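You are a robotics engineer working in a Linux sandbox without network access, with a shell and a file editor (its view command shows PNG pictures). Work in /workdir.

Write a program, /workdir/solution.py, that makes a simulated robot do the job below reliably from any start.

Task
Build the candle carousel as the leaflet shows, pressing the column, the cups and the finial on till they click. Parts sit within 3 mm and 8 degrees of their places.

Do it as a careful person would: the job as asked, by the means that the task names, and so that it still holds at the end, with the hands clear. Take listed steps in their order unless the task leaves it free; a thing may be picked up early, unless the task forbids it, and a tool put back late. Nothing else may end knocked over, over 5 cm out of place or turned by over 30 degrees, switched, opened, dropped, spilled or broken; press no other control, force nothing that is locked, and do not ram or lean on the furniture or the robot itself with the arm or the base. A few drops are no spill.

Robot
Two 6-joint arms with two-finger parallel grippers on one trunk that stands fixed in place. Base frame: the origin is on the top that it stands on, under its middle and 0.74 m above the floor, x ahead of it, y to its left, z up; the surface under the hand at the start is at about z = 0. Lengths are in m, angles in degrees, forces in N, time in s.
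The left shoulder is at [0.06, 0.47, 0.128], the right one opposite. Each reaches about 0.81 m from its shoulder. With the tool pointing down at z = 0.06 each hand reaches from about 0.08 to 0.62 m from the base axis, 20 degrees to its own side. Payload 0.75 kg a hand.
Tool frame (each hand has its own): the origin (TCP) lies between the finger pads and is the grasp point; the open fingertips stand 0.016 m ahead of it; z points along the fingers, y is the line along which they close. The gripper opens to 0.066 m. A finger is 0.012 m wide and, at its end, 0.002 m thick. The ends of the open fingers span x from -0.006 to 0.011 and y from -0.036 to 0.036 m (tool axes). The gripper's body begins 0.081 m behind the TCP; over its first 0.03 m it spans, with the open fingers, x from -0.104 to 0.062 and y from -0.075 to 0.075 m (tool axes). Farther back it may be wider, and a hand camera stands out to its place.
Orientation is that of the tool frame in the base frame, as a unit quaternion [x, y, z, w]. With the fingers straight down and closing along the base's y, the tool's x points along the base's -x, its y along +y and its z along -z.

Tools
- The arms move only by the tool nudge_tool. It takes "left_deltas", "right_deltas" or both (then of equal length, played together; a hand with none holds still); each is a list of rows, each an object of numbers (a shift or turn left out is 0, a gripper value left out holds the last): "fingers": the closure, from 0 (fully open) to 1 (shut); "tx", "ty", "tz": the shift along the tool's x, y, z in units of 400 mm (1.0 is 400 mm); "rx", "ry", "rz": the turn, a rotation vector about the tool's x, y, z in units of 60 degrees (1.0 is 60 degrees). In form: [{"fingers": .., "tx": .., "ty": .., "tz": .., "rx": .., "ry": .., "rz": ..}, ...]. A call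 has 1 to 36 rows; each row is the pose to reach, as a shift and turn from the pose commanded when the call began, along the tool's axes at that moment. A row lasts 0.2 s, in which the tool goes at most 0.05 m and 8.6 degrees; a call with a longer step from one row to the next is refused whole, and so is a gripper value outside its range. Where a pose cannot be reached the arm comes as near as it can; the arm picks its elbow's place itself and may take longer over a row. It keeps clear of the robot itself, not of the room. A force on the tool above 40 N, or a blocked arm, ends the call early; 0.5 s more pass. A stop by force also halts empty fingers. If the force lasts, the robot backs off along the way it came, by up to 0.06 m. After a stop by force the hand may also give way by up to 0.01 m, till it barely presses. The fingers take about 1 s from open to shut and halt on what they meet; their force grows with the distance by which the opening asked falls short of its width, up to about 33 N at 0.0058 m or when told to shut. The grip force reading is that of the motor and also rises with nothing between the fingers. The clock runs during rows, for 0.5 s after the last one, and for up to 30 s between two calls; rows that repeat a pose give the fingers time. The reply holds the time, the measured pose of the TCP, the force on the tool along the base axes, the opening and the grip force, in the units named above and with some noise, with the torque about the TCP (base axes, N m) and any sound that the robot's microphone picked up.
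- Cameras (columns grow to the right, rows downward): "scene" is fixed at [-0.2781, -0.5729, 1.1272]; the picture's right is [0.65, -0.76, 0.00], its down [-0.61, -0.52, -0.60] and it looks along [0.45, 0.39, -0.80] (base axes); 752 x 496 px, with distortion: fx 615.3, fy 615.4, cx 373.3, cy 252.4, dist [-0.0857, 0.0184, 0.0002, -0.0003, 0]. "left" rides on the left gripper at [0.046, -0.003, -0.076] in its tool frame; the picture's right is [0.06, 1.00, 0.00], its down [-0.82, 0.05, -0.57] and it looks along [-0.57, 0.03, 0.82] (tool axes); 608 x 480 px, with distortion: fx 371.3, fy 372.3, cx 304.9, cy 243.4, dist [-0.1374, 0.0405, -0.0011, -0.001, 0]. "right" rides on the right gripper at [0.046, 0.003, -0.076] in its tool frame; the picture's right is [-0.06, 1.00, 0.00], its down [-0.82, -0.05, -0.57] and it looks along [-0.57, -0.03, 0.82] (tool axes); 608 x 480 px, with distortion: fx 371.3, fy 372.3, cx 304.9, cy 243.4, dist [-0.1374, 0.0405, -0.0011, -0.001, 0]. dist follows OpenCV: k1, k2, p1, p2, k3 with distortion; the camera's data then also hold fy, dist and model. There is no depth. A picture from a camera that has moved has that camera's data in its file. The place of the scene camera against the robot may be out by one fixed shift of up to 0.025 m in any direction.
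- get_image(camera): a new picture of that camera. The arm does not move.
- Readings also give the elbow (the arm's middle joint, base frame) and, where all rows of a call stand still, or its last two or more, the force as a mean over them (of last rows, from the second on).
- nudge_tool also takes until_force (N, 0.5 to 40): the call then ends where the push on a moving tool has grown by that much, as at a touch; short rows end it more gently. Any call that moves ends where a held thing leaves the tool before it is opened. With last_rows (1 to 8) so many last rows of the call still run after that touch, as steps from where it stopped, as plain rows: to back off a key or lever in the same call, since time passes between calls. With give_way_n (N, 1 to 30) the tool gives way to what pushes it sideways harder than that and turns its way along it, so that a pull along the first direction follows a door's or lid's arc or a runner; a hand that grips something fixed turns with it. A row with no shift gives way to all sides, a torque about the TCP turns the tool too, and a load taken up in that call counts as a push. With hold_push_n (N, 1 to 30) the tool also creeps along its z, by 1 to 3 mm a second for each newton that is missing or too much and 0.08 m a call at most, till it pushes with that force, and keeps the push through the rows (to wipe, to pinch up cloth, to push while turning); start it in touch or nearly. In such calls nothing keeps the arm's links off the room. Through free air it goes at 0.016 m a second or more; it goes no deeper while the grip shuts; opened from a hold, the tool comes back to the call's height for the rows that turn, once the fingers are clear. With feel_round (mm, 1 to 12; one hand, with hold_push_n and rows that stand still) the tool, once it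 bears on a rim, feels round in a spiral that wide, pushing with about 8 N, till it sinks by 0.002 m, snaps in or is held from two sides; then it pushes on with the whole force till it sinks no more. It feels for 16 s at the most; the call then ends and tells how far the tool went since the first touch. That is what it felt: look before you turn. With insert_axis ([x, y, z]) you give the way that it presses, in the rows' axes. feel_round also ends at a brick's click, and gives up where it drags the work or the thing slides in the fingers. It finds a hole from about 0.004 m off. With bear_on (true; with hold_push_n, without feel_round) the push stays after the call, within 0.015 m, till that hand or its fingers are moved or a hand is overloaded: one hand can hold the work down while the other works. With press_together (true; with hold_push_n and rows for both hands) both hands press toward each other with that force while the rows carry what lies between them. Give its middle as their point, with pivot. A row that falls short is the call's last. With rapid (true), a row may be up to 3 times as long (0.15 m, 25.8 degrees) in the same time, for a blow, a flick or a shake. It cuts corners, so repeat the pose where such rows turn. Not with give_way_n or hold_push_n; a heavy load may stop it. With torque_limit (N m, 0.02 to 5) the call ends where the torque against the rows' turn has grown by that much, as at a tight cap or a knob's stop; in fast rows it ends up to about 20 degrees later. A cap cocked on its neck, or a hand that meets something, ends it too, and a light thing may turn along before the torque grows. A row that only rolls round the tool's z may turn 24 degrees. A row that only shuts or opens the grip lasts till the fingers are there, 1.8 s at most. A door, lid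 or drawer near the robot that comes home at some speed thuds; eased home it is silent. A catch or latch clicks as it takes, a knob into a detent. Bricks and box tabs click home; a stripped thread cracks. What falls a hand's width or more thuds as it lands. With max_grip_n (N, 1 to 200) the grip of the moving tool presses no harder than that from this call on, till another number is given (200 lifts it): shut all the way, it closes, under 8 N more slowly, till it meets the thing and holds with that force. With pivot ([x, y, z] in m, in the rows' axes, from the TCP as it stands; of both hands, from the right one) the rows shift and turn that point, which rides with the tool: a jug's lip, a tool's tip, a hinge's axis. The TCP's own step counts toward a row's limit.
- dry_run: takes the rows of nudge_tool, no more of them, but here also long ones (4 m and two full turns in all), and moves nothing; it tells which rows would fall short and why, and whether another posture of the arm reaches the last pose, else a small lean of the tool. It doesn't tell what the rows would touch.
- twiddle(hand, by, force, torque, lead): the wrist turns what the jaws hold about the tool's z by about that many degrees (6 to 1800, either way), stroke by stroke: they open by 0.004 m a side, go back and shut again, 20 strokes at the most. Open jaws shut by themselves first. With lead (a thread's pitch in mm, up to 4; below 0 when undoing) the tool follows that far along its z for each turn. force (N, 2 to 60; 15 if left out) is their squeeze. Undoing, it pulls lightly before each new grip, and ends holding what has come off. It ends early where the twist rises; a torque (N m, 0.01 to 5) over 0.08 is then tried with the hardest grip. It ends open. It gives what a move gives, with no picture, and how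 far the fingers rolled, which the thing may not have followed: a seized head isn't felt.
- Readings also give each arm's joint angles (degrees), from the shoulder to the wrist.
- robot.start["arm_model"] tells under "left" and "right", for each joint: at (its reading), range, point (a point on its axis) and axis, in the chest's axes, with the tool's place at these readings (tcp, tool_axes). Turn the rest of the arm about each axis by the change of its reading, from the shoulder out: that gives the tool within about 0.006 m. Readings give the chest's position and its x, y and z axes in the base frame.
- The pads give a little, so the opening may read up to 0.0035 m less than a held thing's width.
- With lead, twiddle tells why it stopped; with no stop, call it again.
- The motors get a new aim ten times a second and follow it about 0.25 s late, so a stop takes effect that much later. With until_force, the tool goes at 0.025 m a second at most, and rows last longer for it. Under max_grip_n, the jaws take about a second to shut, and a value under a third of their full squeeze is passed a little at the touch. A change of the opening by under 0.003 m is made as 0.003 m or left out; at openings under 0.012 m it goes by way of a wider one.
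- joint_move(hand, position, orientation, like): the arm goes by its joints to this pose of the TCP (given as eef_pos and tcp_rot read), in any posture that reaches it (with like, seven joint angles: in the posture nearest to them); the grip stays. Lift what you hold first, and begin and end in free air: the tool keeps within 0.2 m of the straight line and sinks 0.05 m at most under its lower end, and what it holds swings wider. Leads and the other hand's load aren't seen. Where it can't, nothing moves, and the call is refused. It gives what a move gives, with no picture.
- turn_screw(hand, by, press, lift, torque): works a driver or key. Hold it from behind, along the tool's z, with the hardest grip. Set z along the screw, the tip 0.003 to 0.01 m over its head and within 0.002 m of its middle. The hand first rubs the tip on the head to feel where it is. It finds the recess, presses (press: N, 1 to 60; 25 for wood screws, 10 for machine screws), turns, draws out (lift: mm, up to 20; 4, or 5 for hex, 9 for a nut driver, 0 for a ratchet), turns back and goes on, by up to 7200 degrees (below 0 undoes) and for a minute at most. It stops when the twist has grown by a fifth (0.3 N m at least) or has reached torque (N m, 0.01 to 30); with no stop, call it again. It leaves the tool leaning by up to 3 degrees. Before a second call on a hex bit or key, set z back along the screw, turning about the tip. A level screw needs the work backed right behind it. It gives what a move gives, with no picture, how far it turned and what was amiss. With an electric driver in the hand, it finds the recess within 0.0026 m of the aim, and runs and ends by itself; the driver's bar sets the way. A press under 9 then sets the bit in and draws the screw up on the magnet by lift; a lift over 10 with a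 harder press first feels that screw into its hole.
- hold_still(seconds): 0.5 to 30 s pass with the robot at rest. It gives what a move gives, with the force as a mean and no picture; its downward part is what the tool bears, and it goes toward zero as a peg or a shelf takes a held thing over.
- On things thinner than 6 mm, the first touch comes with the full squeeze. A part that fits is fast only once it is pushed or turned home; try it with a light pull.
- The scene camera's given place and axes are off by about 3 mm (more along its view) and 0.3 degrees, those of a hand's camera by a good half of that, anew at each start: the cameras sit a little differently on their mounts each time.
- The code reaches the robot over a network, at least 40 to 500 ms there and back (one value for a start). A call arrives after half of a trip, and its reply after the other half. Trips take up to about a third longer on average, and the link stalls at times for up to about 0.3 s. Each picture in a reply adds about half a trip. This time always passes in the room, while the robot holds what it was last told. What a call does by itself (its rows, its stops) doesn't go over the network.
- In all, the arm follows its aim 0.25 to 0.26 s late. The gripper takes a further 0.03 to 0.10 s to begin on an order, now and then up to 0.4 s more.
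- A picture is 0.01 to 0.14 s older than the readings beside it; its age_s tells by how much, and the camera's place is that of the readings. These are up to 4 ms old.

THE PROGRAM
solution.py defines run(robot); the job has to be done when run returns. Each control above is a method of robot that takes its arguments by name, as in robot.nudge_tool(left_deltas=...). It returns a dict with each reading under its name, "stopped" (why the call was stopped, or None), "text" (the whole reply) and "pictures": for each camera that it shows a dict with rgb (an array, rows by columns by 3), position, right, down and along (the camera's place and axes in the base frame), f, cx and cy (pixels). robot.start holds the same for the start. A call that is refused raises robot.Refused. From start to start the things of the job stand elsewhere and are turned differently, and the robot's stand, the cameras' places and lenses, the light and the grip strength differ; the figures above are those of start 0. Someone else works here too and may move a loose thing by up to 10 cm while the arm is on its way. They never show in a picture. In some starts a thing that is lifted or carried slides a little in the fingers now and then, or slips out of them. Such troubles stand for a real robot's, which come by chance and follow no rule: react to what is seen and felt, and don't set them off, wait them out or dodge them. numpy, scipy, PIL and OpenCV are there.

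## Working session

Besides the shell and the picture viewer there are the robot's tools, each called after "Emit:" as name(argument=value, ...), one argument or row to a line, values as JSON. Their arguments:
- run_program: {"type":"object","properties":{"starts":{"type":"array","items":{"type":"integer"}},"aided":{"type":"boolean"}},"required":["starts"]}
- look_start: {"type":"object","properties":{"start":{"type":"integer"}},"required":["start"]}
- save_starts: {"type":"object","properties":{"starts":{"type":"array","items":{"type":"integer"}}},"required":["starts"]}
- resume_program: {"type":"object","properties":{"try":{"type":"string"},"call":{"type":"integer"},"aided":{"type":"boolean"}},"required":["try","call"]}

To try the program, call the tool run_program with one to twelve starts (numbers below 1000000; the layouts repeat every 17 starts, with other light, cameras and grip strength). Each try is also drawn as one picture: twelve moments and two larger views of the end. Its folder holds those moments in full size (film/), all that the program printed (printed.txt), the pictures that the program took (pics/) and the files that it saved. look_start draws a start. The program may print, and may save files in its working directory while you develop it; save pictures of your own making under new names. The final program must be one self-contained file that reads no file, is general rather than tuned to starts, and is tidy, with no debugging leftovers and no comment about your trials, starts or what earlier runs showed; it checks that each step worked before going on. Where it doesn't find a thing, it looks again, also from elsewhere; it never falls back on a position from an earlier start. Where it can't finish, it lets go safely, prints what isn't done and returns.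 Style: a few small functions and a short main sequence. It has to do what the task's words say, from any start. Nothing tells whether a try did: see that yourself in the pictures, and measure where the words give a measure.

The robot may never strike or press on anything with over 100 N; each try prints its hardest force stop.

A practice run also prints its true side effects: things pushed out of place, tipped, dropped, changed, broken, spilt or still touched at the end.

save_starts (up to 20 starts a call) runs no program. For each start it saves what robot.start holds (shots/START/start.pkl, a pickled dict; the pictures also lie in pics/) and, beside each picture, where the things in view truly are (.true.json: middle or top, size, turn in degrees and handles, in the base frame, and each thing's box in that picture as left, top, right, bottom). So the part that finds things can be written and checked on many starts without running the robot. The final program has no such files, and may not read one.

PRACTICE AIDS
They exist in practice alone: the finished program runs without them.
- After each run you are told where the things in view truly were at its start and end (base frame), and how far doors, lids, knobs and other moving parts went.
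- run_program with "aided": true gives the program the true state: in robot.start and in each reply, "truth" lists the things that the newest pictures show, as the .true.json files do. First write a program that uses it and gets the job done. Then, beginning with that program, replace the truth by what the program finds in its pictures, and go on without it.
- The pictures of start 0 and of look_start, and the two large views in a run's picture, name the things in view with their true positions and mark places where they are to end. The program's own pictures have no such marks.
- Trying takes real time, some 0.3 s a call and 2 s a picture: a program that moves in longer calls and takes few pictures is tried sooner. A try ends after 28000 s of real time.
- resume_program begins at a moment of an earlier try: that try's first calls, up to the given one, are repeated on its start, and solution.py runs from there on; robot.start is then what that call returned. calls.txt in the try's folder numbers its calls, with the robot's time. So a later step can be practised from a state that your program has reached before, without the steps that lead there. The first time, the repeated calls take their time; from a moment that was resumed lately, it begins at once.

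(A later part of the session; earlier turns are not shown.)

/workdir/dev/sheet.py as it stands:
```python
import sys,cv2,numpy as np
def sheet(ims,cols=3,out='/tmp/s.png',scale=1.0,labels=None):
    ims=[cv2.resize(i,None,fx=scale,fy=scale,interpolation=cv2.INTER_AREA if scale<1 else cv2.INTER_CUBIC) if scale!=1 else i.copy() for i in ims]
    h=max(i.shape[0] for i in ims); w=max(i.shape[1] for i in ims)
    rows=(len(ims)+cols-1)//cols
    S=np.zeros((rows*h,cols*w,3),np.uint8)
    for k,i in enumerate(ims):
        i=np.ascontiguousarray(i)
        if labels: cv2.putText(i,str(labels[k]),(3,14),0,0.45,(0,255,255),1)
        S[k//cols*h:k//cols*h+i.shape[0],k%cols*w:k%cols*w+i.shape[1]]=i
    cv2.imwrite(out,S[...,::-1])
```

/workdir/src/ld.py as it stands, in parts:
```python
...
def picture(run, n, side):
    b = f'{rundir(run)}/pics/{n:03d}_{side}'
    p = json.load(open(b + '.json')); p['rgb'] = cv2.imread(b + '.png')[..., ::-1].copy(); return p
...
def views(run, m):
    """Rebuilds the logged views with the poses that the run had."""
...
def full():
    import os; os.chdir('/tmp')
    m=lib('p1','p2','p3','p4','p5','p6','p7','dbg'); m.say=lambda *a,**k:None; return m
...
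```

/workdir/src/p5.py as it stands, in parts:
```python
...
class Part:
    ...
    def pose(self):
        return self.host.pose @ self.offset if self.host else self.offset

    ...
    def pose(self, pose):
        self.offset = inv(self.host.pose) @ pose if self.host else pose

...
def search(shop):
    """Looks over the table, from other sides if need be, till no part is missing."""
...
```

```bash
cd /workdir; cat src/p7.py src/dbg.py src/x3.py src/ld.py src/t52.py src/fin.py src/mk.py; cat sy st; ls runs | tail -25
```

```text
# ------------------------------------------------------------------ the job

PATIENCE = 10       # setbacks in a row after which the work is given up


def prepare(shop):
    """Calibrates the arms and finds the star base and the parts."""
    high = shop.lookout()
    for arm in shop.arms:
        travel(arm, high, PARKED)
    shop.star.pose = calibrate(shop.arms, high)
    shop.built, shop.kit, shop.trouble_spot = [shop.star], shop.star.pose[:2, 3], None
    search(shop)
    shop.racks = racks_under(shop.loose)
    shop.slots = slots_under(shop.loose)
    say(show(shop.star.pose), {kind.name: shop.missing(kind) for kind in STOCK}, [arm.jaws[:3, 3] / MM for arm in shop.arms])


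def back_off(shop, arm):
    """Takes the arm out of the work; it keeps its load unless that is lost or has clicked home."""
    shop.trouble_spot = arm.tool()[:3, 3]
    if arm.load:
        arm.set_opening(0)
        if arm.clicked and HANDLING[arm.load.kind].clicks:
            seats = [seat for seat in shop.free(sum(shop.steps, [])) if seat.kind is arm.load.kind]
            shop.built.append(min(seats, key=lambda seat: norm(seat.middle() - shop.trouble_spot)))
            let_go(arm, shop.relief(shop.built[-1:]))
        elif not has_load(arm):
            arm.set_opening(HANDLING[arm.load.kind].width + SLACK / 2)
            arm.load = None
    for up, back in [(LIFT, 0), (LIFT, 0.02)] if arm.load else [(0, 0.03), (LIFT, 0)]:
        if not shop.relief().admits(arm, arm.joints(), arm.read("opening"), ROOMY, arm.load and arm.load.skin())[0]:
            with contextlib.suppress(Setback):
                arm.glide(shift(z=up) @ arm.tool() @ shift(z=-back), 0.25)
    travel(arm, shop.relief(), PARKED)
    if not arm.load:
        arm.set_opening(0.066)


def find_star(shop, views):
    """Measures the star base where it was, or else where it has been moved to."""
    with contextlib.suppress(Setback):
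        return refit_host(shop, shop.star, views)
    found = [sighting for view in views for sighting in sightings(view, STAR, STAR.rests, BOARD)]
    for pose in confirmed(views, STAR, found):
        yaw = heading(shop.star.pose[:, 0])
        shop.star.pose = shift(*pose[:2, 3], BOARD) @ turn("z", yaw + wrap(heading(pose[:, 0]) - yaw, 72))
        return refit_host(shop, shop.star, views)
    raise Setback("the star base is not to be seen")


def inspect(shop):
    """Looks at the carousel from both sides and notes what sits on it."""
    top = max(part.skin()[:, 2].max() for part in shop.built)
    point = np.r_[shop.star.pose[:2, 3], max(0.04, top - 0.1)]
    sides = (1, -1) if shop.busy is shop.arms[0] else (-1, 1)
    views = [shop.look(point + [0, 0.02 * side, 0], 2 * shop.stumbles + (side < 0), side) for side in sides]
    find_star(shop, views)
    for seats in shop.steps:
        for seat in seats:
            if seat.kind is HUB and seat in shop.built:
                with contextlib.suppress(Setback):
                    refit_host(shop, seat, views)
            bare = not any(part.host is seat for part in shop.built)
            if bare and not (seat in shop.built and HANDLING[seat.kind].clicks):
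                examine(shop, seat, views, 10 * MM)
        if shop.free(seats):
            break


def advance(shop, seats):
    """Makes the next move toward filling these seats."""
    if seats[0].kind is VANE and len(seats) < STOCK[VANE] and (angle := fan_turn(shop, seats)):
        return turn_fan(shop, seats[0].host, angle)
    for arm in shop.arms:
        if arm.load:
            shop.use(arm)
            return deliver(shop, arm, [seat for seat in seats if seat.kind is arm.load.kind and shop.stumbles % 3])
    for finial in shop.due(FINIAL):
        if seats[0].kind is FINIAL and sits_in(seats[0], finial.pose, 8 * MM):
            return press_finial(shop, finial, seats[0])
    if planned := next_move(shop, seats):
        return move(shop, *planned)
    shove(shop, max(shop.due(seats[0].kind), key=lambda part: tilt(part.pose)))
    raise Setback(f"a {seats[0].kind.name} lay where no hand could take it")


def build(shop):
    """Works through the leaflet's steps from where the work stands, and checks the result."""
    for seats in shop.steps:
        if shop.free(seats) and seats[0].kind in (CUP, CANDLE, HUB) and not any(arm.load for arm in shop.arms):
            for early in finial_moves(shop):
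                move(shop, *early)
        for _ in range(4 * len(seats) + 4):
            if count := len(shop.free(seats)):
                advance(shop, shop.free(seats))
                shop.stumbles *= len(shop.free(seats)) == count
                checkpoint(shop)
        if shop.free(seats):
            raise Setback(f"the moves do not bring the {seats[0].kind.name} to its seat")
    inspect(shop)
    if shop.free(sum(shop.steps, [])):
        raise Setback("a part has left its seat")


def take_stock(shop):
    """Finds out how things stand, at the start or after a setback."""
    if not shop.built:
        return prepare(shop)
    if shop.busy:
        back_off(shop, shop.busy)
    inspect(shop)
    search(shop)


def finish(shop, troubles):
    """Sets down what is still held, takes the hands clear and tells what is not done."""
    for arm in shop.arms:
        for _ in range(3):
            with contextlib.suppress(*troubles):
                shop.use(arm)
                back_off(shop, arm)
                if not arm.load:
                    break
                deliver(shop, arm, resting_places(shop, arm.load))
    undone = [seat.kind.name for seat in shop.free(sum(shop.steps, []))]
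    print("Not fitted: " + ", ".join(undone) if undone else "The carousel is built.")


def run(robot):
    shop, troubles = Workshop(robot), (Setback, robot.Refused, ValueError, cv2.error)
    while shop.stumbles < PATIENCE:
        try:
            take_stock(shop)
            build(shop)
            break
        except troubles as trouble:
            print("Setback:", trouble)
            say("SETBACK", trouble)
            shop.stumbles += 1
    finish(shop, troubles)


# ---------------------------------------------------------------- dev only
import pickle, time, os, traceback, sys
np.set_printoptions(precision=1, suppress=True, linewidth=220)
LOG = []
STATE = dict(n=0, t=0.0)
def say(*a, draw=None):
    open('say.txt', 'a').write(f"[{STATE['n']} {STATE['t']:.0f}s] " + ' '.join(map(str, a)) + '\n')
    if draw: LOG.append((draw[0].n, 'draw', dict(kind=draw[1].name, pose=draw[2].copy(), text=' '.join(map(str, a[:3]))), None))
def show(T):
    return f"{(T[:3,3]*1000).round(1)} t{tilt(T):.1f}@{heading(T[:,2]):.0f} y{heading(T[:,0]):.1f}"
class Spy:
    def __init__(s, robot):
        s.r = robot; s.start = robot.start
        if not {'left', 'right'} <= set(robot.start.get('pictures', {})):
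            fake = dict(position=[0, 0, 0], right=[1, 0, 0], down=[0, 1, 0], along=[0, 0, 1])
            s.start = {**robot.hold_still(seconds=0.5), 'pictures': dict(left=fake, right=fake)}
        s.Refused = robot.Refused; s.truth = robot.start.get('truth')
    def __getattr__(s, name):
        def f(**kw):
            STATE['n'] += 1
            r = getattr(s.r, name)(**kw)
            if 'time' in r: STATE['t'] = r['time']
            if r.get('truth'): s.truth = r['truth']
            extra = [l for l in r['text'].split('\n') if l and not l.startswith(('time', 'left_', 'right_', 'chest', 'left joints', 'right joints', 'stops so far'))]
            if name != 'get_image' and (extra or r['stopped']): say('NOTE', name, r['stopped'] or '', extra)
            LOG.append((STATE['n'], name, kw, {k: v for k, v in r.items() if k not in ('pictures', 'text', 'arm_model')}))
            return r
        return f
_look = Arm.look
def look(self):
    v = _look(self); v.n = STATE['n']
    LOG.append((STATE['n'], 'view', dict(side=self.side, pose=v.pose.copy(), given=v.given, errors=self.errors.copy(), mount=self.mount, jaws=self.jaws, tool=self.tool(), opening=self.read('opening'), tag=STATE.get('tag')), None))
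    return v
Arm.look = look
_send = Arm.send
def send(self, *a, **k):
    _send(self, *a, **k)
    LOG.append((STATE['n'], 'sent', dict(side=self.side, aim=self.aim.copy(), q=self.joints(), ideal=self.ideal_aim(self.joints()), by=sys._getframe(1).f_code.co_name), None))
Arm.send = send
def save(): pickle.dump(LOG, open('log.pkl', 'wb'))
def checkpoint(shop):
    seats = sum(shop.steps, [])
    d = dict(arms=[{k: v for k, v in a.__dict__.items() if k not in ('robot', 'reply', 'load')} for a in shop.arms], kit=shop.kit, racks=shop.racks, slots=[p.pose for p in shop.slots],
             loose=[(p.kind.name, p.pose) for p in shop.loose], star=shop.star.pose, busy=shop.busy and shop.busy.side,
             built=[(i, p.offset) for i, p in enumerate(seats) if p in shop.built], n=STATE['n'], t=STATE['t'],
             loads=[a.load and (a.load.kind.name, a.load.pose) for a in shop.arms], stumbles=shop.stumbles)
    LOG.append((STATE['n'], 'checkpoint', pickle.loads(pickle.dumps(d)), None)); say('checkpoint'); save()
KINDS = {k.name: k for k in (STAR, SLOT, COLUMN, CUP, CANDLE, HUB, VANE, FINIAL)}
def restore(shop, d):
    for a, s, l in zip(shop.arms, d['arms'], d.get('loads', [None, None])): a.__dict__.update(s); a.rising = a.rising.astype(bool); a.load = l and Part(KINDS[l[0]], l[1])
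    if 'jaws' not in d['arms'][0]: shop.arms[0].jaws = shift(0.00005, 0.00055, 0); shop.arms[1].jaws = shift(0.00146, 0, 0.00058)
    shop.slots = [Part(SLOT, p) for p in d.get('slots', [])]
    shop.kit, shop.racks = d['kit'], d['racks']; shop.star.pose = d['star']; shop.built = [shop.star]
    shop.loose = [Part(KINDS[k], p) for k, p in d['loose']]; shop.busy = {a.side: a for a in shop.arms}.get(d['busy'])
    STATE['n'] = d['n'] + 1; seats = sum(shop.steps, []); shop.stumbles = d.get('stumbles', 0); STATE['skip'] = not d.get('setback')
    for i, off in d['built']: seats[i].offset = seats[i].offset if seats[i].kind is VANE else off; shop.built.append(seats[i])
RESUME = None
_run, _take_stock = run, take_stock
def take_stock(shop):
    global RESUME
    if RESUME: restore(shop, pickle.loads(RESUME)); RESUME = None
    elif shop.built: checkpoint(shop); LOG[-1][2]['setback'] = True
    if not STATE.pop('skip', False): _take_stock(shop); checkpoint(shop)
def run(robot):
    try: _run(Spy(robot))
    except Exception: say(traceback.format_exc()[-900:]); print('CRASH')
    finally: save()
import pickle, json, glob, sys, cv2, numpy as np, types
sys.path.insert(0,'/workdir/dev')
from sheet import sheet
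np.set_printoptions(precision=2, suppress=True, linewidth=220)
def lib(*names):
    m = types.ModuleType("lib"); sys.modules["lib"] = m; exec(compile(''.join(open(f'/workdir/src/{n}.py').read() for n in names), 'lib', 'exec'), m.__dict__); return m
def rundir(run): return sorted(glob.glob(f'/workdir/runs/{run}*'))[0]
def loadlog(run): return pickle.load(open(rundir(run) + '/log.pkl', 'rb'))
def picture(run, n, side):
    b = f'{rundir(run)}/pics/{n:03d}_{side}'
    p = json.load(open(b + '.json')); p['rgb'] = cv2.imread(b + '.png')[..., ::-1].copy(); return p
JAWS = {}
for k, x in {('start0','left'):(0.05,0.55,0.04),('start0','right'):(1.46,0,0.58)}.items(): JAWS[k]=np.eye(4); JAWS[k][:3,3]=np.array(x)/1000
def views(run, m):
    """Rebuilds the logged views with the poses that the run had."""
    L = loadlog(run); files = sorted((f for f in glob.glob(rundir(run) + '/pics/*.png') if not f.split('/')[-1].startswith('000')), key=lambda f: int(f.split('/')[-1].split('_')[0]))
    recs = [e for e in L if e[1] == 'view']; files = files[len(files) - len(recs):]
    class Lazy:
        def __len__(s): return len(recs)
        def n(s, n): return s[[e[0] for e in recs].index(n)]
        def info(s): return [(e[0], e[2].get('tag')) for e in recs]
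        def __getitem__(s, k):
            n, _, d, _ = recs[k]; f = files[k]
            p = json.load(open(f[:-4] + '.json')); p['rgb'] = cv2.imread(f)[..., ::-1].copy()
            a = m.Arm.__new__(m.Arm); a.side = d['side']; a.sign = -1 if a.side == 'left' else 1
            a.shoulder = m.shift(0.06, -0.47 * a.sign, 0.128); a.mount = d['mount']; a.errors = d['errors']; a.jaws = d.get('jaws', JAWS.get((run.split('_')[1], a.side), np.eye(4))); a.reply = {a.side + '_opening': d['opening'], a.side + '_eef_pos': [0, 0, 0], a.side + '_tcp_rot': [0, 0, 0, 1]}; a.zero = np.zeros(3)
            v = m.View(p, a); v.arm = a; v.n = n; v.d = d; v.picture = p; return v
    return Lazy()
def truths(run):
    seen={}
    for e in loadlog(run):
        if e[1]=='get_image':
            for t in e[3].get('truth') or []: seen[(t['name'],tuple(t['centre']))]=t
    return list(seen.values())
RUNS=['008_start103']+['009_start%d'%s for s in (206,224,242,260,278,296,314,332)]
def overlay(m,v,kind,pose,im=None,col=(0,80,255)):
    im=v.rgb.copy() if im is None else im
    for P in (kind.pieces,kind.bright,kind.dark):
        for u in v.project(m.outline(v,m.placed(pose,P),4)[0]): cv2.circle(im,(int(u[0]*8),int(u[1]*8)),6,col,-1,cv2.LINE_AA,3)
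    return im
def zoom(m,v,items,centre,half,out=300):
    uv=v.project(np.array(centre)); r=half/np.linalg.norm(np.array(centre)-v.pose[:3,3])*v.focal; s=out/2/r
    A=np.array([[s,0,out/2-s*uv[0]],[0,s,out/2-s*uv[1]]]); im=cv2.warpAffine(v.rgb,A,(out,out),flags=cv2.INTER_CUBIC)
    for kind,pose in items:
        for P in (kind.pieces,kind.bright,kind.dark):
            U=v.project(m.outline(v,m.placed(pose,P),max(1.5,6/s))[0])
            for u,ok in zip(U@A[:,:2].T+A[:,2],v.shows(U)):
                if abs(u).max()<5000: cv2.circle(im,(int(u[0]*8),int(u[1]*8)),7,(0,80,255) if ok else (120,120,160),-1,cv2.LINE_AA,3)
    return im
def toframe(m,r):
    import re
    s=[t for t in truths(r) if t['name']=='star base'][0]['centre']; s=np.array([s[0]-.01,s[1],.012])
    l=open(rundir(r)+'/say.txt').readline(); p=np.array(re.search(r'\] \[(.*?)\]',l).group(1).split(),float)/1000; yaw=float(re.search(r'yaw (\S+)',l).group(1))
    return m.shift(*p)@m.turn('z',yaw)@m.shift(*-s)
def state(m,run,n,start=0):
    class R: pass
    R.start=pickle.load(open('/workdir/shots/0/start.pkl','rb'))
    shop=m.Workshop(R); d=[e[2] for e in loadlog(run) if e[1]=='checkpoint' and e[0]==n][0]; m.restore(shop,with_slots(m,run,d)); return shop
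def full():
    import os; os.chdir('/tmp')
    m=lib('p1','p2','p3','p4','p5','p6','p7','dbg'); m.say=lambda *a,**k:None; return m
def with_slots(m,run,d):
    if 'slots' not in d:
        first=[e[2] for e in loadlog(run) if e[1]=='checkpoint'][0]
        d['slots']=[p.pose for p in m.slots_under([m.Part(m.KINDS[k],p) for k,p in first['loose']])]
        for r in d['racks']: r[:,2]=np.minimum(r[:,2],.038)
    return d
"""t52 run: the calibration pictures with their pin spots"""
from ld import *
m=full(); run=sys.argv[1]; V=views(run,m); ims=[]
for k in range(int(sys.argv[2])):
    v=V[k]; S=m.pin_spots(v); mt=m.match_pins(v,S,0); im=v.rgb.copy()
    for s in S: cv2.circle(im,tuple(s.round().astype(int).tolist()),12,(0,255,255),2)
    print(v.n,v.arm.side[0],len(S),mt and len(mt[1]),end=' | ')
    im=cv2.resize(im[40:400,130:530],(180,162),interpolation=cv2.INTER_AREA); cv2.putText(im,f'{v.n}{v.arm.side[0]}',(3,12),0,.4,(255,255,0)); ims.append(im)
ims+=[ims[0]*0]*(-len(ims)%7)
cv2.imwrite('/tmp/a.png',np.vstack([np.hstack(ims[i:i+7]) for i in range(0,len(ims),7)])[...,::-1])
"""Builds the final file: p1..p7 without the development lines."""
import re,sys
s=''.join(open(f'/workdir/src/{n}.py').read() for n in ['p1','p2','p3','p4','p5','p6','p7'])
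s=''.join(l for l in s.splitlines(True) if not re.match(r'\s*(say|checkpoint)\(',l))
compile(s,'s','exec')
open(sys.argv[1] if len(sys.argv)>1 else '/workdir/solution.py','w').write(s)
print(len(s.splitlines()),'lines')
for i,l in enumerate(s.splitlines(),1):
    if len(l)>120: print(i,len(l),l.strip()[:70])
import sys,pickle
from ld import *
s=''.join(open(f'/workdir/src/{n}.py').read() for n in ['p1','p2','p3','p4','p5','p6','p7','dbg',sys.argv[1]])
if len(sys.argv)>2:
    d=[e[2] for e in loadlog(sys.argv[2]) if e[1]=='checkpoint' and e[0]==int(sys.argv[3])][0]
    d=with_slots(full(),sys.argv[2],d)
    s=s.replace('RESUME = None','RESUME = '+repr(pickle.dumps(d)),1)
open('/workdir/solution.py','w').write(s); compile(s,'s','exec')
#!/usr/bin/env python3
"""sy run from to [exclude-regex] [include-regex]"""
import sys,re,glob
f=sorted(glob.glob(f'/workdir/runs/{sys.argv[1]}*'))[0]+'/say.txt'; a,b=int(sys.argv[2]),int(sys.argv[3])
ex='stops so far.*N\'\\]$|checkpoint'+('|'+sys.argv[4] if len(sys.argv)>4 and sys.argv[4] else '')
for l in open(f):
    m=re.match(r'\[(\d+) \d+s\] (.*)',l)
    if not m: print(l.rstrip()[:160]); continue
    if a<=int(m[1])<=b and (not re.search(ex,m[2]) or 'heard' in l or 'stopped' in l) and (len(sys.argv)<6 or re.search(sys.argv[5],m[2])):
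        t=re.sub(r'\s+',' ',m[2]).replace('[ ','[').replace(' ]',']').replace('NOTE nudge_tool ','').replace('. ',' ').replace('.]',']')
        t=re.sub(r'(\d\d\d|\d\d)\.\d+',r'\1',t); t=re.sub(r'; the commanded pose.*|\(the readings.*','',t)
        print(m[1],t[:150])
#!/usr/bin/env python3
"""st run [kind]: insertion statistics"""
import sys,re,glob,collections
tot=collections.defaultdict(list)
for d in sorted(glob.glob(f'/workdir/runs/{sys.argv[1]}*')):
  line=collections.defaultdict(str)
  for l in open(d+'/say.txt'):
    m=re.match(r'\[(\d+) \d+s\] (.*)',l)
    if not m: continue
    n,t=int(m[1]),m[2]; nums=lambda s:[float(x) for x in re.findall(r'-?\d+\.?\d*',s)]
    if t.startswith('end'): end=nums(t); ck=t.split()[-1]=='True'
    if t.startswith('touch'):
        w=t.split(); ok=w[2]=='True'; line[w[1]]+='+' if ok else '-'; tot[w[1]].append((ok,end))
        if sys.argv[2:]==[w[1]] and (not ok or len(sys.argv)>3): print(d[-3:],n,w[2],end,ck)
  print(d[-3:],' '.join(f'{k[:3]} {v}' for k,v in line.items()))
import numpy as np
np.set_printoptions(precision=1,suppress=True)
for k,v in tot.items():
    g=np.array([e for ok,e in v if ok]); print(k,len(g),'of',len(v),'xy rms',np.sqrt((g[:,:2]**2).sum(1).mean()).round(1),'z',np.percentile(g[:,2],[0,10,50,90,100]),'F',np.percentile(g[:,3],[0,50,100]))
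029_start398
029_start401
029_start402
029_start403
029_start404
029_start406
030_start408
030_start410
030_start411
030_start413
030_start415
030_start416
030_start418
030_start420
030_start422
030_start424
031_start426
031_start428
031_start429
031_start431
031_start433
031_start434
031_start436
031_start438
031_start440
```

```bash
cd /workdir/src; export OMP_NUM_THREADS=1; cat > t53.py <<'E'
from ld import *
m=full(); run=sys.argv[1]; V=views(run,m)
for k in range(min(len(V),int(sys.argv[2]))):
    v=V[k]; p=v.picture['rgb']
    print(v.n,v.arm.side[0],p.reshape(-1,3).mean(0).round(),(p>=254).mean((0,1)).round(2),v.pose[:3,3].round(2), v.pose[:3,2].round(2))
E
python t53.py 031_start438 56; cat ../runs/031_start438/pics/000_right.json | head -c 900
```

```text
7 l [122. 114.  96.] [0. 0. 0.] [ 0.3 -0.   0.3] [-0.   0.2 -1. ]
12 l [131. 124. 105.] [0. 0. 0.] [ 0.4 -0.   0.3] [-0.3  0.2 -0.9]
14 l [128. 123. 105.] [0. 0. 0.] [0.2 0.1 0.3] [ 0.1 -0.1 -1. ]
16 l [116. 107.  92.] [0. 0. 0.] [0.5 0.1 0.2] [-0.6 -0.4 -0.7]
19 l [132. 126. 108.] [0.1 0.  0. ] [0.2 0.2 0.3] [ 0.3 -0.4 -0.9]
21 l [145. 129. 112.] [0. 0. 0.] [ 0.2 -0.   0.2] [ 0.2  0.1 -1. ]
23 l [113. 109.  96.] [0. 0. 0.] [0.4 0.2 0.3] [-0.2 -0.8 -0.6]
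25 l [124. 113.  99.] [0.1 0.1 0. ] [0.2 0.1 0.3] [ 0.4 -0.3 -0.8]
27 l [121. 111.  99.] [0.1 0.1 0. ] [0.2 0.1 0.2] [ 0.7 -0.3 -0.6]
30 l [142. 133. 114.] [0. 0. 0.] [0.5 0.1 0.3] [-0.3 -0.3 -0.9]
32 l [138. 125. 107.] [0. 0. 0.] [0.3 0.1 0.2] [ 0.  -0.3 -0.9]
34 l [141. 129. 108.] [0. 0. 0.] [ 0.3 -0.1  0.2] [-0.1  0.5 -0.9]
36 l [131. 124. 105.] [0. 0. 0.] [0.3 0.1 0.3] [ 0.1 -0.2 -1. ]
42 r [209. 196. 176.] [0.5 0.4 0.3] [ 0.3 -0.   0.2] [ 0.   0.1 -1. ]
44 r [206. 196. 175.] [0.6 0.4 0.4] [0.4 0.  0.2] [-0.4 -0.2 -0.9]
46 r [205. 198. 180.] [0.6 0.5 0.3] [0.2 0.  0.3] [ 0.1  0.  -1. ]
48 r [210. 199. 182.] [0.5 0.5 0.3] [ 0.2 -0.1  0.3] [ 0.4  0.4 -0.8]
51 r [202. 194. 178.] [0.6 0.5 0.4] [ 0.3 -0.2  0.2] [-0.1  0.8 -0.6]
53 r [204. 194. 176.] [0.6 0.5 0.3] [ 0.3 -0.1  0.3] [-0.   0.5 -0.8]
55 r [174. 169. 150.] [0.3 0.3 0.2] [ 0.2 -0.1  0.3] [ 0.6  0.3 -0.7]
58 r [212. 204. 190.] [0.6 0.5 0.4] [ 0.4 -0.2  0.3] [-0.2  0.5 -0.8]
61 r [191. 176. 158.] [0.3 0.2 0.2] [0.2 0.  0.3] [ 0.6 -0.1 -0.8]
63 r [218. 210. 191.] [0.6 0.6 0.4] [ 0.4 -0.1  0.3] [-0.2  0.1 -1. ]
65 r [213. 206. 184.] [0.6 0.5 0.3] [ 0.3 -0.   0.3] [-0. -0. -1.]
67 r [212. 206. 189.] [0.5 0.5 0.3] [ 0.3 -0.1  0.3] [ 0.1  0.2 -1. ]
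72 l [136. 123. 105.] [0. 0. 0.] [0.3 0.1 0.2] [ 0.  -0.3 -0.9]
81 l [140. 132. 113.] [0. 0. 0.] [ 0.3 -0.   0.3] [-0.   0.2 -1. ]
86 l [135. 128. 109.] [0. 0. 0.] [ 0.4 -0.   0.3] [-0.3  0.1 -0.9]
88 l [135. 129. 110.] [0. 0. 0.] [0.2 0.1 0.3] [ 0.1 -0.1 -1. ]
90 l [122. 112.  96.] [0. 0. 0.] [0.5 0.1 0.2] [-0.6 -0.4 -0.6]
92 l [136. 124. 108.] [0. 0. 0.] [ 0.3 -0.   0.3] [-0.  -0.1 -1. ]
94 l [125. 117. 100.] [0. 0. 0.] [0.2 0.1 0.3] [ 0.3 -0.4 -0.9]
97 l [116. 112.  99.] [0. 0. 0.] [0.4 0.2 0.3] [-0.2 -0.8 -0.6]
99 l [118. 106.  93.] [0. 0. 0.] [0.2 0.1 0.3] [ 0.4 -0.3 -0.8]
101 l [115. 104.  93.] [0. 0. 0.] [0.2 0.1 0.2] [ 0.7 -0.3 -0.6]
104 l [140. 131. 111.] [0. 0. 0.] [0.5 0.1 0.3] [-0.3 -0.2 -0.9]
106 l [149. 134. 115.] [0. 0. 0.] [0.3 0.1 0.2] [ 0.  -0.3 -0.9]
108 l [136. 124. 104.] [0. 0. 0.] [ 0.3 -0.1  0.2] [-0.1  0.5 -0.9]
110 l [140. 131. 112.] [0. 0. 0.] [0.3 0.  0.3] [-0.1  0.  -1. ]
116 r [218. 211. 192.] [0.6 0.5 0.4] [ 0.3 -0.   0.2] [ 0.1  0.1 -1. ]
118 r [210. 202. 181.] [0.6 0.5 0.4] [0.4 0.  0.2] [-0.5 -0.  -0.9]
120 r [209. 201. 183.] [0.6 0.5 0.4] [ 0.3 -0.   0.3] [-0.  0. -1.]
122 r [211. 201. 179.] [0.6 0.4 0.3] [ 0.2 -0.1  0.2] [ 0.3  0.2 -0.9]
125 r [198. 190. 175.] [0.5 0.5 0.3] [ 0.4 -0.2  0.3] [-0.2  0.7 -0.7]
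128 r [202. 192. 173.] [0.4 0.4 0.2] [ 0.2 -0.1  0.3] [ 0.4  0.4 -0.8]
131 r [206. 192. 170.] [0.6 0.4 0.3] [ 0.3 -0.1  0.2] [ 0.2  0.5 -0.8]
133 r [180. 169. 149.] [0.3 0.3 0.2] [ 0.2 -0.1  0.2] [ 0.6  0.5 -0.7]
136 r [214. 205. 190.] [0.6 0.5 0.4] [ 0.4 -0.2  0.3] [-0.3  0.4 -0.9]
138 r [202. 197. 177.] [0.4 0.4 0.3] [ 0.3 -0.1  0.3] [ 0.1  0.4 -0.9]
140 r [210. 202. 184.] [0.6 0.5 0.4] [0.3 0.1 0.3] [ 0.1 -0.3 -0.9]
142 r [212. 208. 192.] [0.5 0.5 0.4] [ 0.3 -0.1  0.3] [-0.   0.1 -1. ]
147 l [142. 128. 109.] [0. 0. 0.] [0.3 0.1 0.2] [-0.  -0.3 -0.9]
156 l [135. 127. 109.] [0. 0. 0.] [ 0.3 -0.   0.3] [-0.   0.2 -1. ]
161 l [133. 126. 107.] [0. 0. 0.] [ 0.4 -0.   0.3] [-0.3  0.2 -0.9]
163 l [137. 131. 112.] [0. 0. 0.] [0.2 0.1 0.3] [ 0.1 -0.1 -1. ]
165 l [124. 114.  98.] [0. 0. 0.] [0.5 0.1 0.2] [-0.6 -0.4 -0.6]
{"position": [0.2926, -0.0885, 0.3018], "right": [0.0534, 0.9984, -0.0167], "down": [0.8239, -0.0345, 0.5658], "along": [0.5642, -0.0439, -0.8244], "f": 371.3, "cx": 304.9, "cy": 243.4, "fy": 372.3, "dist": [-0.1374, 0.0405, -0.0011, -0.001, 0], "model": "radial", "age_s": 0.028}
```

```bash
cd /workdir/src; export OMP_NUM_THREADS=1; cat > t54.py <<'E'
import glob,cv2,numpy as np,re
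seen={}
for f in glob.glob('/workdir/runs/*/pics/000_*.png')+glob.glob('/workdir/shots/*/pics/000_*.png'):
    s=int(re.search(r'(?:start|shots/)(\d+)/pics',f)[1]); side=f.split('_')[-1][:-4]
    if (s,side) in seen: continue
    p=cv2.imread(f); seen[s,side]=(p.mean(),(p.max(2)>=254).mean(),np.median(p))
S=sorted({s for s,_ in seen}); print(len(S))
for side in ('left','right','scene'):
    L=sorted([(round(seen[s,side][0]),round(seen[s,side][1],2),s) for s in S if (s,side) in seen])
    print(side,len(L),L[:5],L[len(L)//2],L[-10:])
E
python t54.py
python - <<'E'
import cv2,numpy as np,glob
d='/workdir/runs/031_start438/pics/'
fs=sorted(glob.glob(d+'*_right.png'))
print(fs[:14])
ims=[cv2.imread(f) for f in [fs[0],fs[1],fs[5],fs[9]]]
cv2.imwrite('/tmp/a.png',np.vstack([np.hstack(ims[:2]),np.hstack(ims[2:])]))
E
```

```text
87
left 87 [(72, np.float64(0.0), 368), (90, np.float64(0.0), 340), (90, np.float64(0.0), 373), (90, np.float64(0.0), 420), (91, np.float64(0.0), 395)] (103, np.float64(0.0), 103) [(112, np.float64(0.15), 402), (113, np.float64(0.13), 394), (114, np.float64(0.05), 363), (115, np.float64(0.0), 278), (115, np.float64(0.13), 0), (116, np.float64(0.11), 438), (119, np.float64(0.17), 369), (120, np.float64(0.13), 14), (122, np.float64(0.08), 380), (127, np.float64(0.17), 361)]
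right 87 [(87, np.float64(0.0), 395), (91, np.float64(0.04), 418), (92, np.float64(0.0), 401), (95, np.float64(0.0), 369), (95, np.float64(0.0), 382)] (111, np.float64(0.04), 367) [(126, np.float64(0.15), 424), (127, np.float64(0.14), 340), (127, np.float64(0.14), 406), (128, np.float64(0.14), 436), (132, np.float64(0.12), 376), (133, np.float64(0.12), 394), (133, np.float64(0.13), 402), (134, np.float64(0.18), 366), (137, np.float64(0.01), 380), (182, np.float64(0.39), 438)]
scene 87 [(122, np.float64(0.0), 364), (123, np.float64(0.0), 206), (123, np.float64(0.0), 395), (127, np.float64(0.0), 381), (128, np.float64(0.0), 422)] (144, np.float64(0.0), 314) [(164, np.float64(0.0), 16), (164, np.float64(0.04), 363), (164, np.float64(0.2), 397), (165, np.float64(0.0), 354), (165, np.float64(0.08), 5), (168, np.float64(0.17), 402), (171, np.float64(0.22), 438), (173, np.float64(0.01), 368), (174, np.float64(0.04), 418), (184, np.float64(0.17), 366)]
['/workdir/runs/031_start438/pics/000_right.png', '/workdir/runs/031_start438/pics/054_right.png', '/workdir/runs/031_start438/pics/056_right.png', '/workdir/runs/031_start438/pics/059_right.png', '/workdir/runs/031_start438/pics/061_right.png', '/workdir/runs/031_start438/pics/065_right.png', '/workdir/runs/031_start438/pics/067_right.png', '/workdir/runs/031_start438/pics/070_right.png', '/workdir/runs/031_start438/pics/074_right.png', '/workdir/runs/031_start438/pics/077_right.png', '/workdir/runs/031_start438/pics/080_right.png', '/workdir/runs/031_start438/pics/082_right.png', '/workdir/runs/031_start438/pics/084_right.png', '/workdir/runs/031_start438/pics/143_right.png']
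```

View /tmp/a.png

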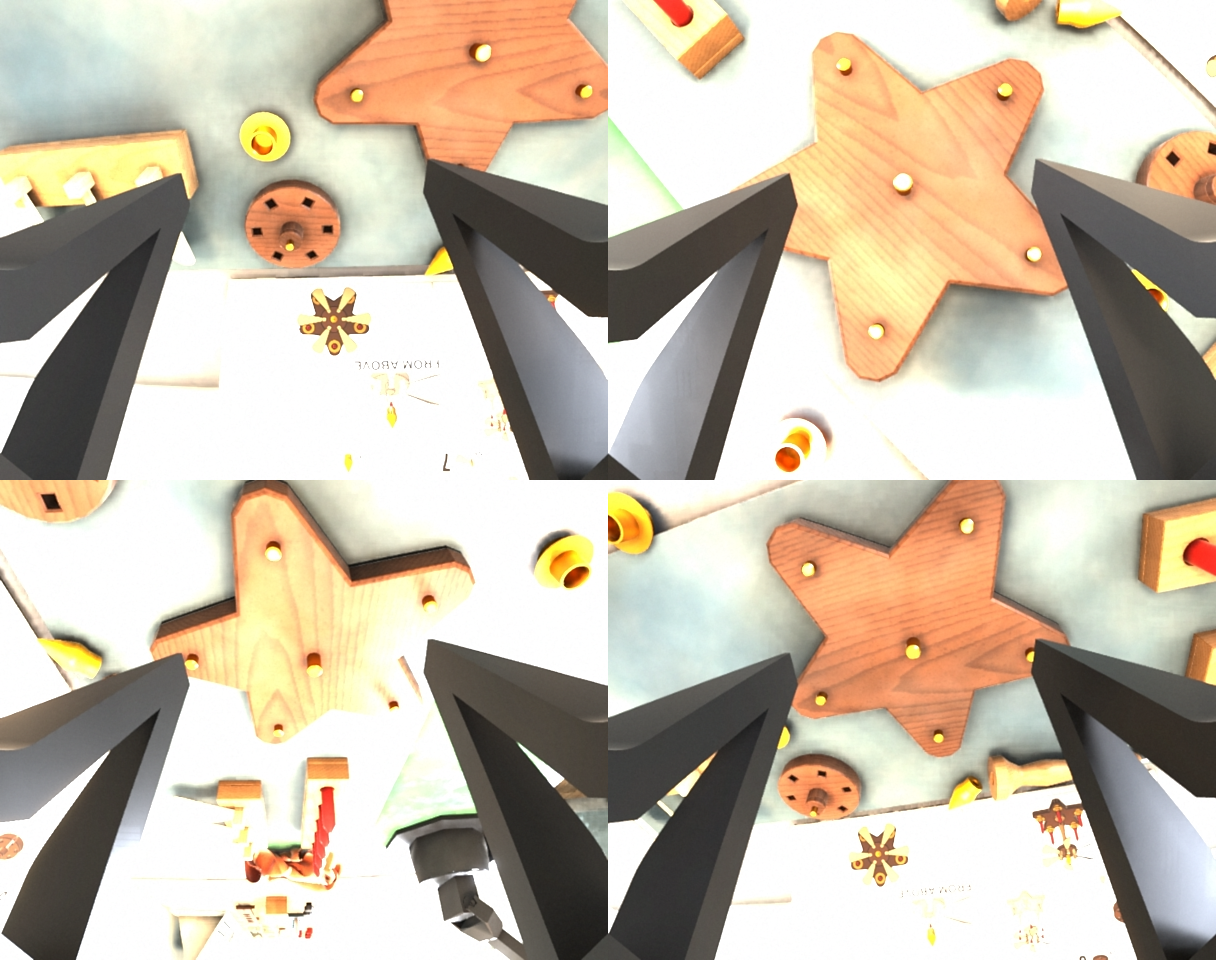

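```bash
cd /workdir; ./sy 031_start433 380 800 'down |confirm' | cut -c1-170 | head -120
```

```text
389 end [0.5 -0.5 7.7] 11 False
390 touch cup False [0.4 -0.6]
392 hold cup 0.87 1 open 0.0183 [0.6 0.1 -0.1] [-0.2 1.6 -0]
400 hover [1.5 2] [-0.7 -0.3 15] [70 41 54 -5.4 82 -108]
413 end [-0.8 -0.6 7.9] 12 False
414 touch cup False [-0.9 -0.7]
416 hold cup 0.90 1 open 0.0183 [-0.3 0.1 0.1] [-0.1 -0.6 -0]
424 hover [-1.5 -2] [-0 -0.4 19] [70 42 51 -3.5 85 -109]
434 end [-0.1 -0.3 10] 8.1 False
435 touch cup False [-0.2 0.2]
437 hold cup 0.89 1 open 0.0183 [-0.1 0.1 -0.2] [-0.1 -0.4 -0]
442 hover [1 -2.5] [0.3 0.3 17] [70 43 51 -3.5 84 -109]
454 end [0 0.5 7.8] 12 False
455 touch cup False [-0.2 0.4]
455 SETBACK the cup does not go into its seat
467 host star base 0.86 0.93 [0.5 -1 0.3] [330 6.5 11] t0.1@-71 y0.6 1
467 examine cup 0.29 0.98 [-0.2 -4.2 -1] 0.8
467 examine cup 0.31 0.98 [-3.8 0.8 -0.9] 1.3
467 examine cup 0.10 0.78 [-4.4 0.1 -0.4] 1.0
467 examine cup 0.30 0.98 [-3.5 -9.6 -1] 1.2
471 hold cup 0.92 1 open 0.0183 [0 -0 0.5] [0.2 0.9 0]
471 to [414 7.4 33] t0.1@-71 y0.6 True
476 hold cup 0.88 1 open 0.0183 [-0 0.2 -0.1] [-0.5 -0.1 -0]
476 host star base 0.81 0.21 [-0.4 -0.2 0.7] [330 6.4 11] t0.1@-77 y0.6 1
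479 hold cup 0.84 1 open 0.0183 [-0 0.1 -0.2] [-0.2 -0.3 -0]
479 hover [0 0] [0.5 0.2 18] [53 49 37 -1.4 89 -162]
490 end [-0.2 0.2 6.3] 12 False
491 touch cup False [-0.2 0.3]
493 hold cup 0.81 1 open 0.0183 [0.3 0.1 0] [-0.2 0.8 -0]
498 hover [1 -1] [-1 -0.1 18] [53 49 39 -1.6 88 -161]
512 end [-0.1 -1.1 9.3] 10 False
513 touch cup False [0.5 -2]
515 hold cup 0.80 1 open 0.0183 [-0 0.1 0] [-0.3 0.1 -0]
518 hover [1.5 0] [0.4 0.5 18] [53 50 37 -1.3 89 -162]
531 end [0.3 0.4 6.5] 11 False
532 touch cup False [0.3 0.5]
534 hold cup 0.81 1 open 0.0183 [-0.3 0.1 -0.1] [-0.2 -0.8 -0]
542 hover [-1 -1] [2.3 -0.1 6.7] [52 50 39 0.8 87 -162]
548 end [2.2 -0.1 6.7] 8.7 False
549 touch cup False [2.3 -0.1]
551 hold cup 0.82 1 open 0.0183 [0 0.1 -0] [-0.2 0.1 -0]
559 hover [-1.5 -1] [1 1.4 13] [52 49 39 0.4 88 -162]
571 end [-0.3 -0.5 9.6] 13 False
572 touch cup False [0.3 -1.4]
574 hold cup 0.83 1 open 0.0183 [-0 0 0] [-0.1 0.1 -0]
577 hover [-2 0.5] [-0.8 -0.3 19] [53 49 38 -1.1 89 -162]
592 end [1 0.6 7.2] 10 False
593 touch cup False [1.4 0.4]
595 hold cup 0.87 1 open 0.0183 [0.6 0 0] [-0.1 1.6 -0]
598 hover [-2.5 0] [-0.5 -0.3 17] [53 50 37 -0.4 90 -162]
608 end [-0.3 -0.2 9.5] 11 False
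609 touch cup False [-0.3 -0.1]
609 SETBACK the cup does not go into its seat
621 host star base 0.89 0.99 [-0.7 0.8 -0.4] [329 7.2 11] t0.1@129 y1.0 1
621 examine cup 0.37 0.96 [7.1 -3 0.1] 1.8
621 examine cup 0.28 0.98 [2.9 2.6 0.4] 1.1
621 examine cup 0.36 0.98 [-3.6 -6.5 0.1] 1.0
621 examine cup 0.32 0.98 [2.8 -8.4 0.1] 0.7
624 hold cup 0.88 1 open 0.0183 [1 -0 1.6] [0.1 0.8 0]
624 to [364 -159 22] t60@157 y157 False
629 hold cup 0.92 1 open 0.0183 [0 -0 0.5] [-0 0.8 -0]
632 end [0 -0.6 14] 0.9 False
636 refit cup 0.25 [5.9 -0.6 2.8] [370 -159 25] t58@157 y156
636 SETBACK a cup is not where it was
638 SETBACK the left arm has no free way
640 SETBACK the left arm has no free way
642 SETBACK the left arm has no free way
642 GIVEN UP
```

```bash
cd /workdir; ./sy 031_start433 0 380 'confirm|search|  down' | cut -c1-170 | head -80; ./sy 031_start433 479 491 | cut -c1-150; cat src/dr.py src/pk.py
```

```text
101 [330 7.1 12] t0.0@0 y-0.0 {'column': 0, 'cup': 0, 'candle': 0, 'hub': 0, 'vane': 0, 'finial': 0} [array([0.2, 0 , -0.5]), array([0.1, 0.2, -0.1])]
101 MOVE column left from [512 157 34] t94@164 y-16 to [330 7.1 34] t0.0@0 y-0.0 True lean -68
106 refit column 0.98 [0.5 -0.1 -0.3] [513 157 34] t93@164 y-20
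109 refit column 0.98 [-0.4 -0 0.4] [512 157 35] t94@164 y-21
116 grasp err [-0.3 -0.7 0.3] [0.0, 0.1, 0.8] [42 18 108 -22 31 43]
119 hold column 0.98 1 open 0.018 [0.4 -0 -0.3] [-0 -0.4 -0]
119 to [330 7.1 34] t0.0@0 y-0.0 True
122 hold column 0.98 1 open 0.018 [0.5 0.1 -0.5] [-0 -0.3 -0.1]
122 host star base 0.83 0.31 [-0.1 -0.4 -0.2] [330 6.7 11] t0.0@-133 y-0.1 1
125 hold column 0.93 1 open 0.018 [0 0.1 -0.1] [-0 -0.3 -0.1]
125 hover [0 0] [-0.7 0.2 24] [39 43 63 66 93 69]
141 ['heard: snap']
141 end [0.2 -0.2 2.1] 17 True
142 touch column True [-0.1 0.1]
146 detour 2.1081085778397615 20 39
146 MOVE finial left from [506 -17 22] t83@156 y155 to [472 80 20] t82@73 y72 False lean -52
150 refit finial 0.97 [0.1 0.9 0.4] [507 -16 23] t84@155 y156
153 refit finial 0.97 [0.9 -0.4 -0.9] [507 -17 22] t84@155 y153
158 grasp err [0.7 0.4 0.8] [-0.6, 0.9, 0.5] [52 45 61 -21 44 39]
161 hold finial 0.97 1 open 0.0201 [-0.8 -0 0.4] [0.1 -0.2 0.1]
161 to [472 80 20] t82@73 y72 False
164 hold finial 0.99 1 open 0.0201 [0.1 -0 -0.5] [0.1 -0.2 0.2]
172 end [-0 0.1 0.9] 6.4 False
177 refit finial 1.00 [0.3 0.8 1.8] [473 81 22] t84@72 y75
177 MOVE cup left from [176 -174 0.7] t0.2@-152 y-151 to [356 86 33] t0.0@-133 y-0.1 True lean 30
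181 refit cup 0.93 [-0.6 -0.7 0.4] [176 -174 1.1] t0.6@-94 y-151
184 refit cup 0.95 [0 -0 -0.1] [176 -174 1] t0.6@-94 y-94
187 grasp err [-1 -0 -0.5] [-2.0, 3.7, 0.7] [75 51 49 19 53 -39]
190 hold cup 0.99 1 open 0.0183 [0.9 -0 -0.5] [0.1 -0.3 -0]
190 to [356 86 33] t0.0@-133 y-0.1 True
193 hold cup 0.96 1 open 0.0183 [0.1 0.1 -0] [-0.2 0.2 0.1]
193 host star base 0.66 0.30 [0.1 0.1 0.8] [330 6.8 12] t0.1@59 y0.1 1
194 DROP cup [354 85 72] t0.4@-3 y-145
195 SETBACK dropped cup
209 host star base 0.84 0.97 [-0.2 0.1 -0.9] [330 6.9 11] t0.1@-155 y-0.0 1
209 examine cup 0.12 0.98 [2.7 5.9 -0.6] 0.5
209 examine cup 0.74 0.90 [0.3 -0.9 6.4] 1.2
209 examine cup 0.09 0.98 [-0.2 -1.6 -0.4] 0.3
209 examine cup 0.19 0.98 [-3.7 3.8 -0.7] 1.4
209 examine cup 0.20 0.93 [2.3 2.3 -1.6] 1.0
209 MOVE cup left from [356 85 40] t1.2@175 y174 to [262 56 33] t0.1@-155 y-0.0 True lean 0
216 refit cup 0.98 [-0.1 0.8 1.3] [356 86 41] t3.5@-118 y175
219 refit cup 0.97 [0 0 0.1] [356 86 41] t3.7@-118 y-117
223 grasp err [-0.4 0.2 1] [-0.9, 0.2, 0.5] [54 30 75 -3 75 -100]
226 hold cup 0.93 1 open 0.0183 [0.5 -0.1 0] [0.5 -0.1 -0]
226 to [262 56 33] t0.1@-155 y-0.0 True
230 hold cup 0.91 1 open 0.0183 [-0.1 -0.1 -0.2] [0.4 -0.7 -0]
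230 host star base 0.84 0.03 [0.3 -0 0.1] [330 6.9 11] t0.1@-159 y0.2 1
233 hold cup 0.80 1 open 0.0183 [-0.6 -0.1 -1.3] [0.2 -3.6 0]
235 hover [0 0] [1 -0.4 17] [62 20 89 1.9 65 150]
251 ['heard: snap']
251 end [0.1 -3.2 3.1] 18 True
252 touch cup True [0.4 -1.8]
256 MOVE cup left from [372 -149 12] t0.4@-79 y-78 to [356 86 33] t0.1@-159 y0.2 True lean 45
261 refit cup 0.86 [0.1 -0.6 0.7] [372 -149 12] t0.9@-33 y-78
264 refit cup 0.87 [0 -0.1 -0.1] [372 -149 12] t1.0@-32 y-33
268 grasp err [-0.3 -0.4 -0.6] [-1.7, 7.4, 0.2] [70 54 46 -35 45 54]
271 hold cup 0.75 1 open 0.0183 [-1 0.1 -0.9] [-0.1 -0.8 0.1]
271 to [356 86 33] t0.1@-159 y0.2 True
274 hold cup 0.82 1 open 0.0183 [0.2 0.2 0] [-0.3 -0.2 0.3]
274 host star base 0.61 0.39 [0.3 0 0.4] [330 6.9 12] t0.2@147 y0.1 1
275 DROP cup [357 87 70] t0.2@-7 y-84
276 SETBACK dropped cup
290 host star base 0.80 0.96 [-0.5 -0.3 -0.4] [330 6.7 11] t0.1@174 y0.0 1
290 examine cup 0.22 0.98 [5.1 6.9 0.3] 1.0
290 examine cup 0.77 0.92 [0.5 -0.1 6.3] 4.4
290 examine cup 0.21 0.98 [-3.7 3.7 -0.7] 1.6
290 examine cup 0.21 0.94 [2.2 2.2 -1.5] 1.3
290 MOVE cup left from [356 86 40] t4.4@73 y72 to [262 -42 33] t0.1@174 y0.0 True lean 0
296 refit cup 1.00 [0.1 0.3 1.4] [356 86 41] t4.7@64 y72
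299 refit cup 0.99 [-0 0.1 -0.1] [356 86 41] t4.7@63 y62
300 grasp err [-0.5 -0.3 -1] [0.1, -0.8, 2.0] [49 26 81 5.1 70 120]
303 hold cup 0.92 1 open 0.0186 [0.5 0.2 -1] [-0.3 -0.6 -0]
303 to [262 -42 33] t0.1@174 y0.0 True
307 hold cup 0.92 1 open 0.0183 [0.4 0.2 0.1] [-0.3 0.5 -0]
307 host star base 0.56 0.05 [0.1 0.8 -0.9] [330 7.5 11] t0.2@-149 y0.9 1
310 hold cup 0.98 1 open 0.0183 [0 0.1 -0.1] [-0.2 0.1 -0]
310 hover [0 0] [0.2 0.1 17] [68 43 49 -0.2 87 -111]
320 end [-0.1 -0.2 7.2] 12 False
321 touch cup False [-0 0.1]
479 hold cup 0.84 1 open 0.0183 [-0 0.1 -0.2] [-0.2 -0.3 -0]
479 hover [0 0] [0.5 0.2 18] [53 49 37 -1.4 89 -162]
480  down 2.5 0 [-0 -0 17] [-3.5, 4.5, -1.9]
481  down 5.0 0 [0.7 -1.1 16] [-0.1, -0.2, 0.0]
482  down 7.5 0 [-0.4 0.1 9.8] [3.5, -4.9, 0.3]
483  down 10 0 [-0.3 0.1 9.5] [3.2, -4.8, 2.0]
484  down 12 0 [-0.2 0.4 8.3] [4.1, -5.0, 4.1]
485  down 15 0 [-0.2 0.4 7.9] [2.8, -3.4, 5.9]
486  down 17 0 [-0.2 0.3 7.8] [2.0, -4.1, 7.5]
487  down 17 2 [-0.3 -0 7.5] [-3.9, 4.0, 3.3]
488  down 17 5 [-0.2 0.1 7.1] [2.7, -1.7, 10]
489  down 17 8 [-0.2 0.1 7] [-0.3, 0.5, 10]
490  down 17 10 [-0.2 0.2 6.3] [-0.8, 1.7, 12]
490 end [-0.2 0.2 6.3] 12 False
491 touch cup False [-0.2 0.3]
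"""dr.py run n1 n2 ... : zoomed overlays of the fits logged for these pictures (suffix f = full picture)"""
from ld import *
import os
m=lib('p1','p2','p3')
K={k.name:k for k in vars(m).values() if isinstance(k,m.Kind)}
ims=[];run=None
for a in sys.argv[1:]:
    if '_' in a: run=a; L=loadlog(run); V=views(run,m); continue
    full=a.endswith('f'); n=int(a.rstrip('f')); v=V.n(n)
    D=[e[2] for e in L if e[1]=='draw' and e[0]==n]
    if full or not D:
        im=v.rgb.copy()
        for d in D: overlay(m,v,K[d['kind']],d['pose'],im)
        out=[(cv2.resize(im,(410,320),interpolation=cv2.INTER_AREA),'')]
    else:
        out=[]
        for d in D:
            k=K[d['kind']]; c=m.apply(d['pose'],[k.middle])[0]; half=np.linalg.norm(k.corners-k.middle,axis=1).max()*1.25
            out.append((zoom(m,v,[(k,d['pose'])],c,half,320),d['text']))
    for im,t in out:
        im=np.ascontiguousarray(im); cv2.putText(im,f"{run[-7:]} {n} {t}"[:46],(3,12),0,0.4,(0,255,255),1,cv2.LINE_AA); ims.append(im)
rows=[[]]
for im in ims:
    if sum(i.shape[1] for i in rows[-1])+im.shape[1]>1290: rows.append([])
    rows[-1].append(im)
W=max(sum(i.shape[1] for i in r) for r in rows)
out=np.vstack([np.pad(np.hstack(r),((0,0),(0,W-sum(i.shape[1] for i in r)),(0,0))) for r in rows])
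if os.path.exists('/tmp/a.png'): os.remove('/tmp/a.png')
cv2.imwrite('/tmp/a.png',out[...,::-1])
"""pk.py run n.. : zoom on the foot of the held part, with the latest host fit"""
from ld import *
import os
m=lib('p1','p2','p3'); K={k.name:k for k in vars(m).values() if isinstance(k,m.Kind)}; ims=[]; half=float(os.environ.get('H',.02)); S=int(os.environ.get('S',320))
for a in sys.argv[1:]:
    if '_' in a: run=a; L=loadlog(run); V=views(run,m); continue
    n=int(a); v=V.n(n); D=[e[2] for e in L if e[1]=='draw' and e[0]<=n]
    d=[x for x in D if x['text'].startswith(('pic','hold'))][-1]; h=[x for x in D if x['text'].startswith('host')][-1]
    k=K[d['kind']]; c=m.apply(d['pose'],[[0,0,k.corners[:,2].min()-float(os.environ.get('Z',0))]])[0]
    im=zoom(m,v,[] if os.environ.get('RAW') else [(k,d['pose']),(K[h['kind']],h['pose'])],c,half,S); cv2.putText(im,f"{run[-7:]} {n}",(3,12),0,0.4,(0,255,255),1,cv2.LINE_AA); ims.append(im)
per=1280//S; ims+=[ims[0]*0]*(-len(ims)%per if len(ims)>per else 0)
if os.path.exists('/tmp/a.png'): os.remove('/tmp/a.png')
cv2.imwrite('/tmp/a.png',np.vstack([np.hstack(ims[i:i+per]) for i in range(0,len(ims),per)])[...,::-1])
```

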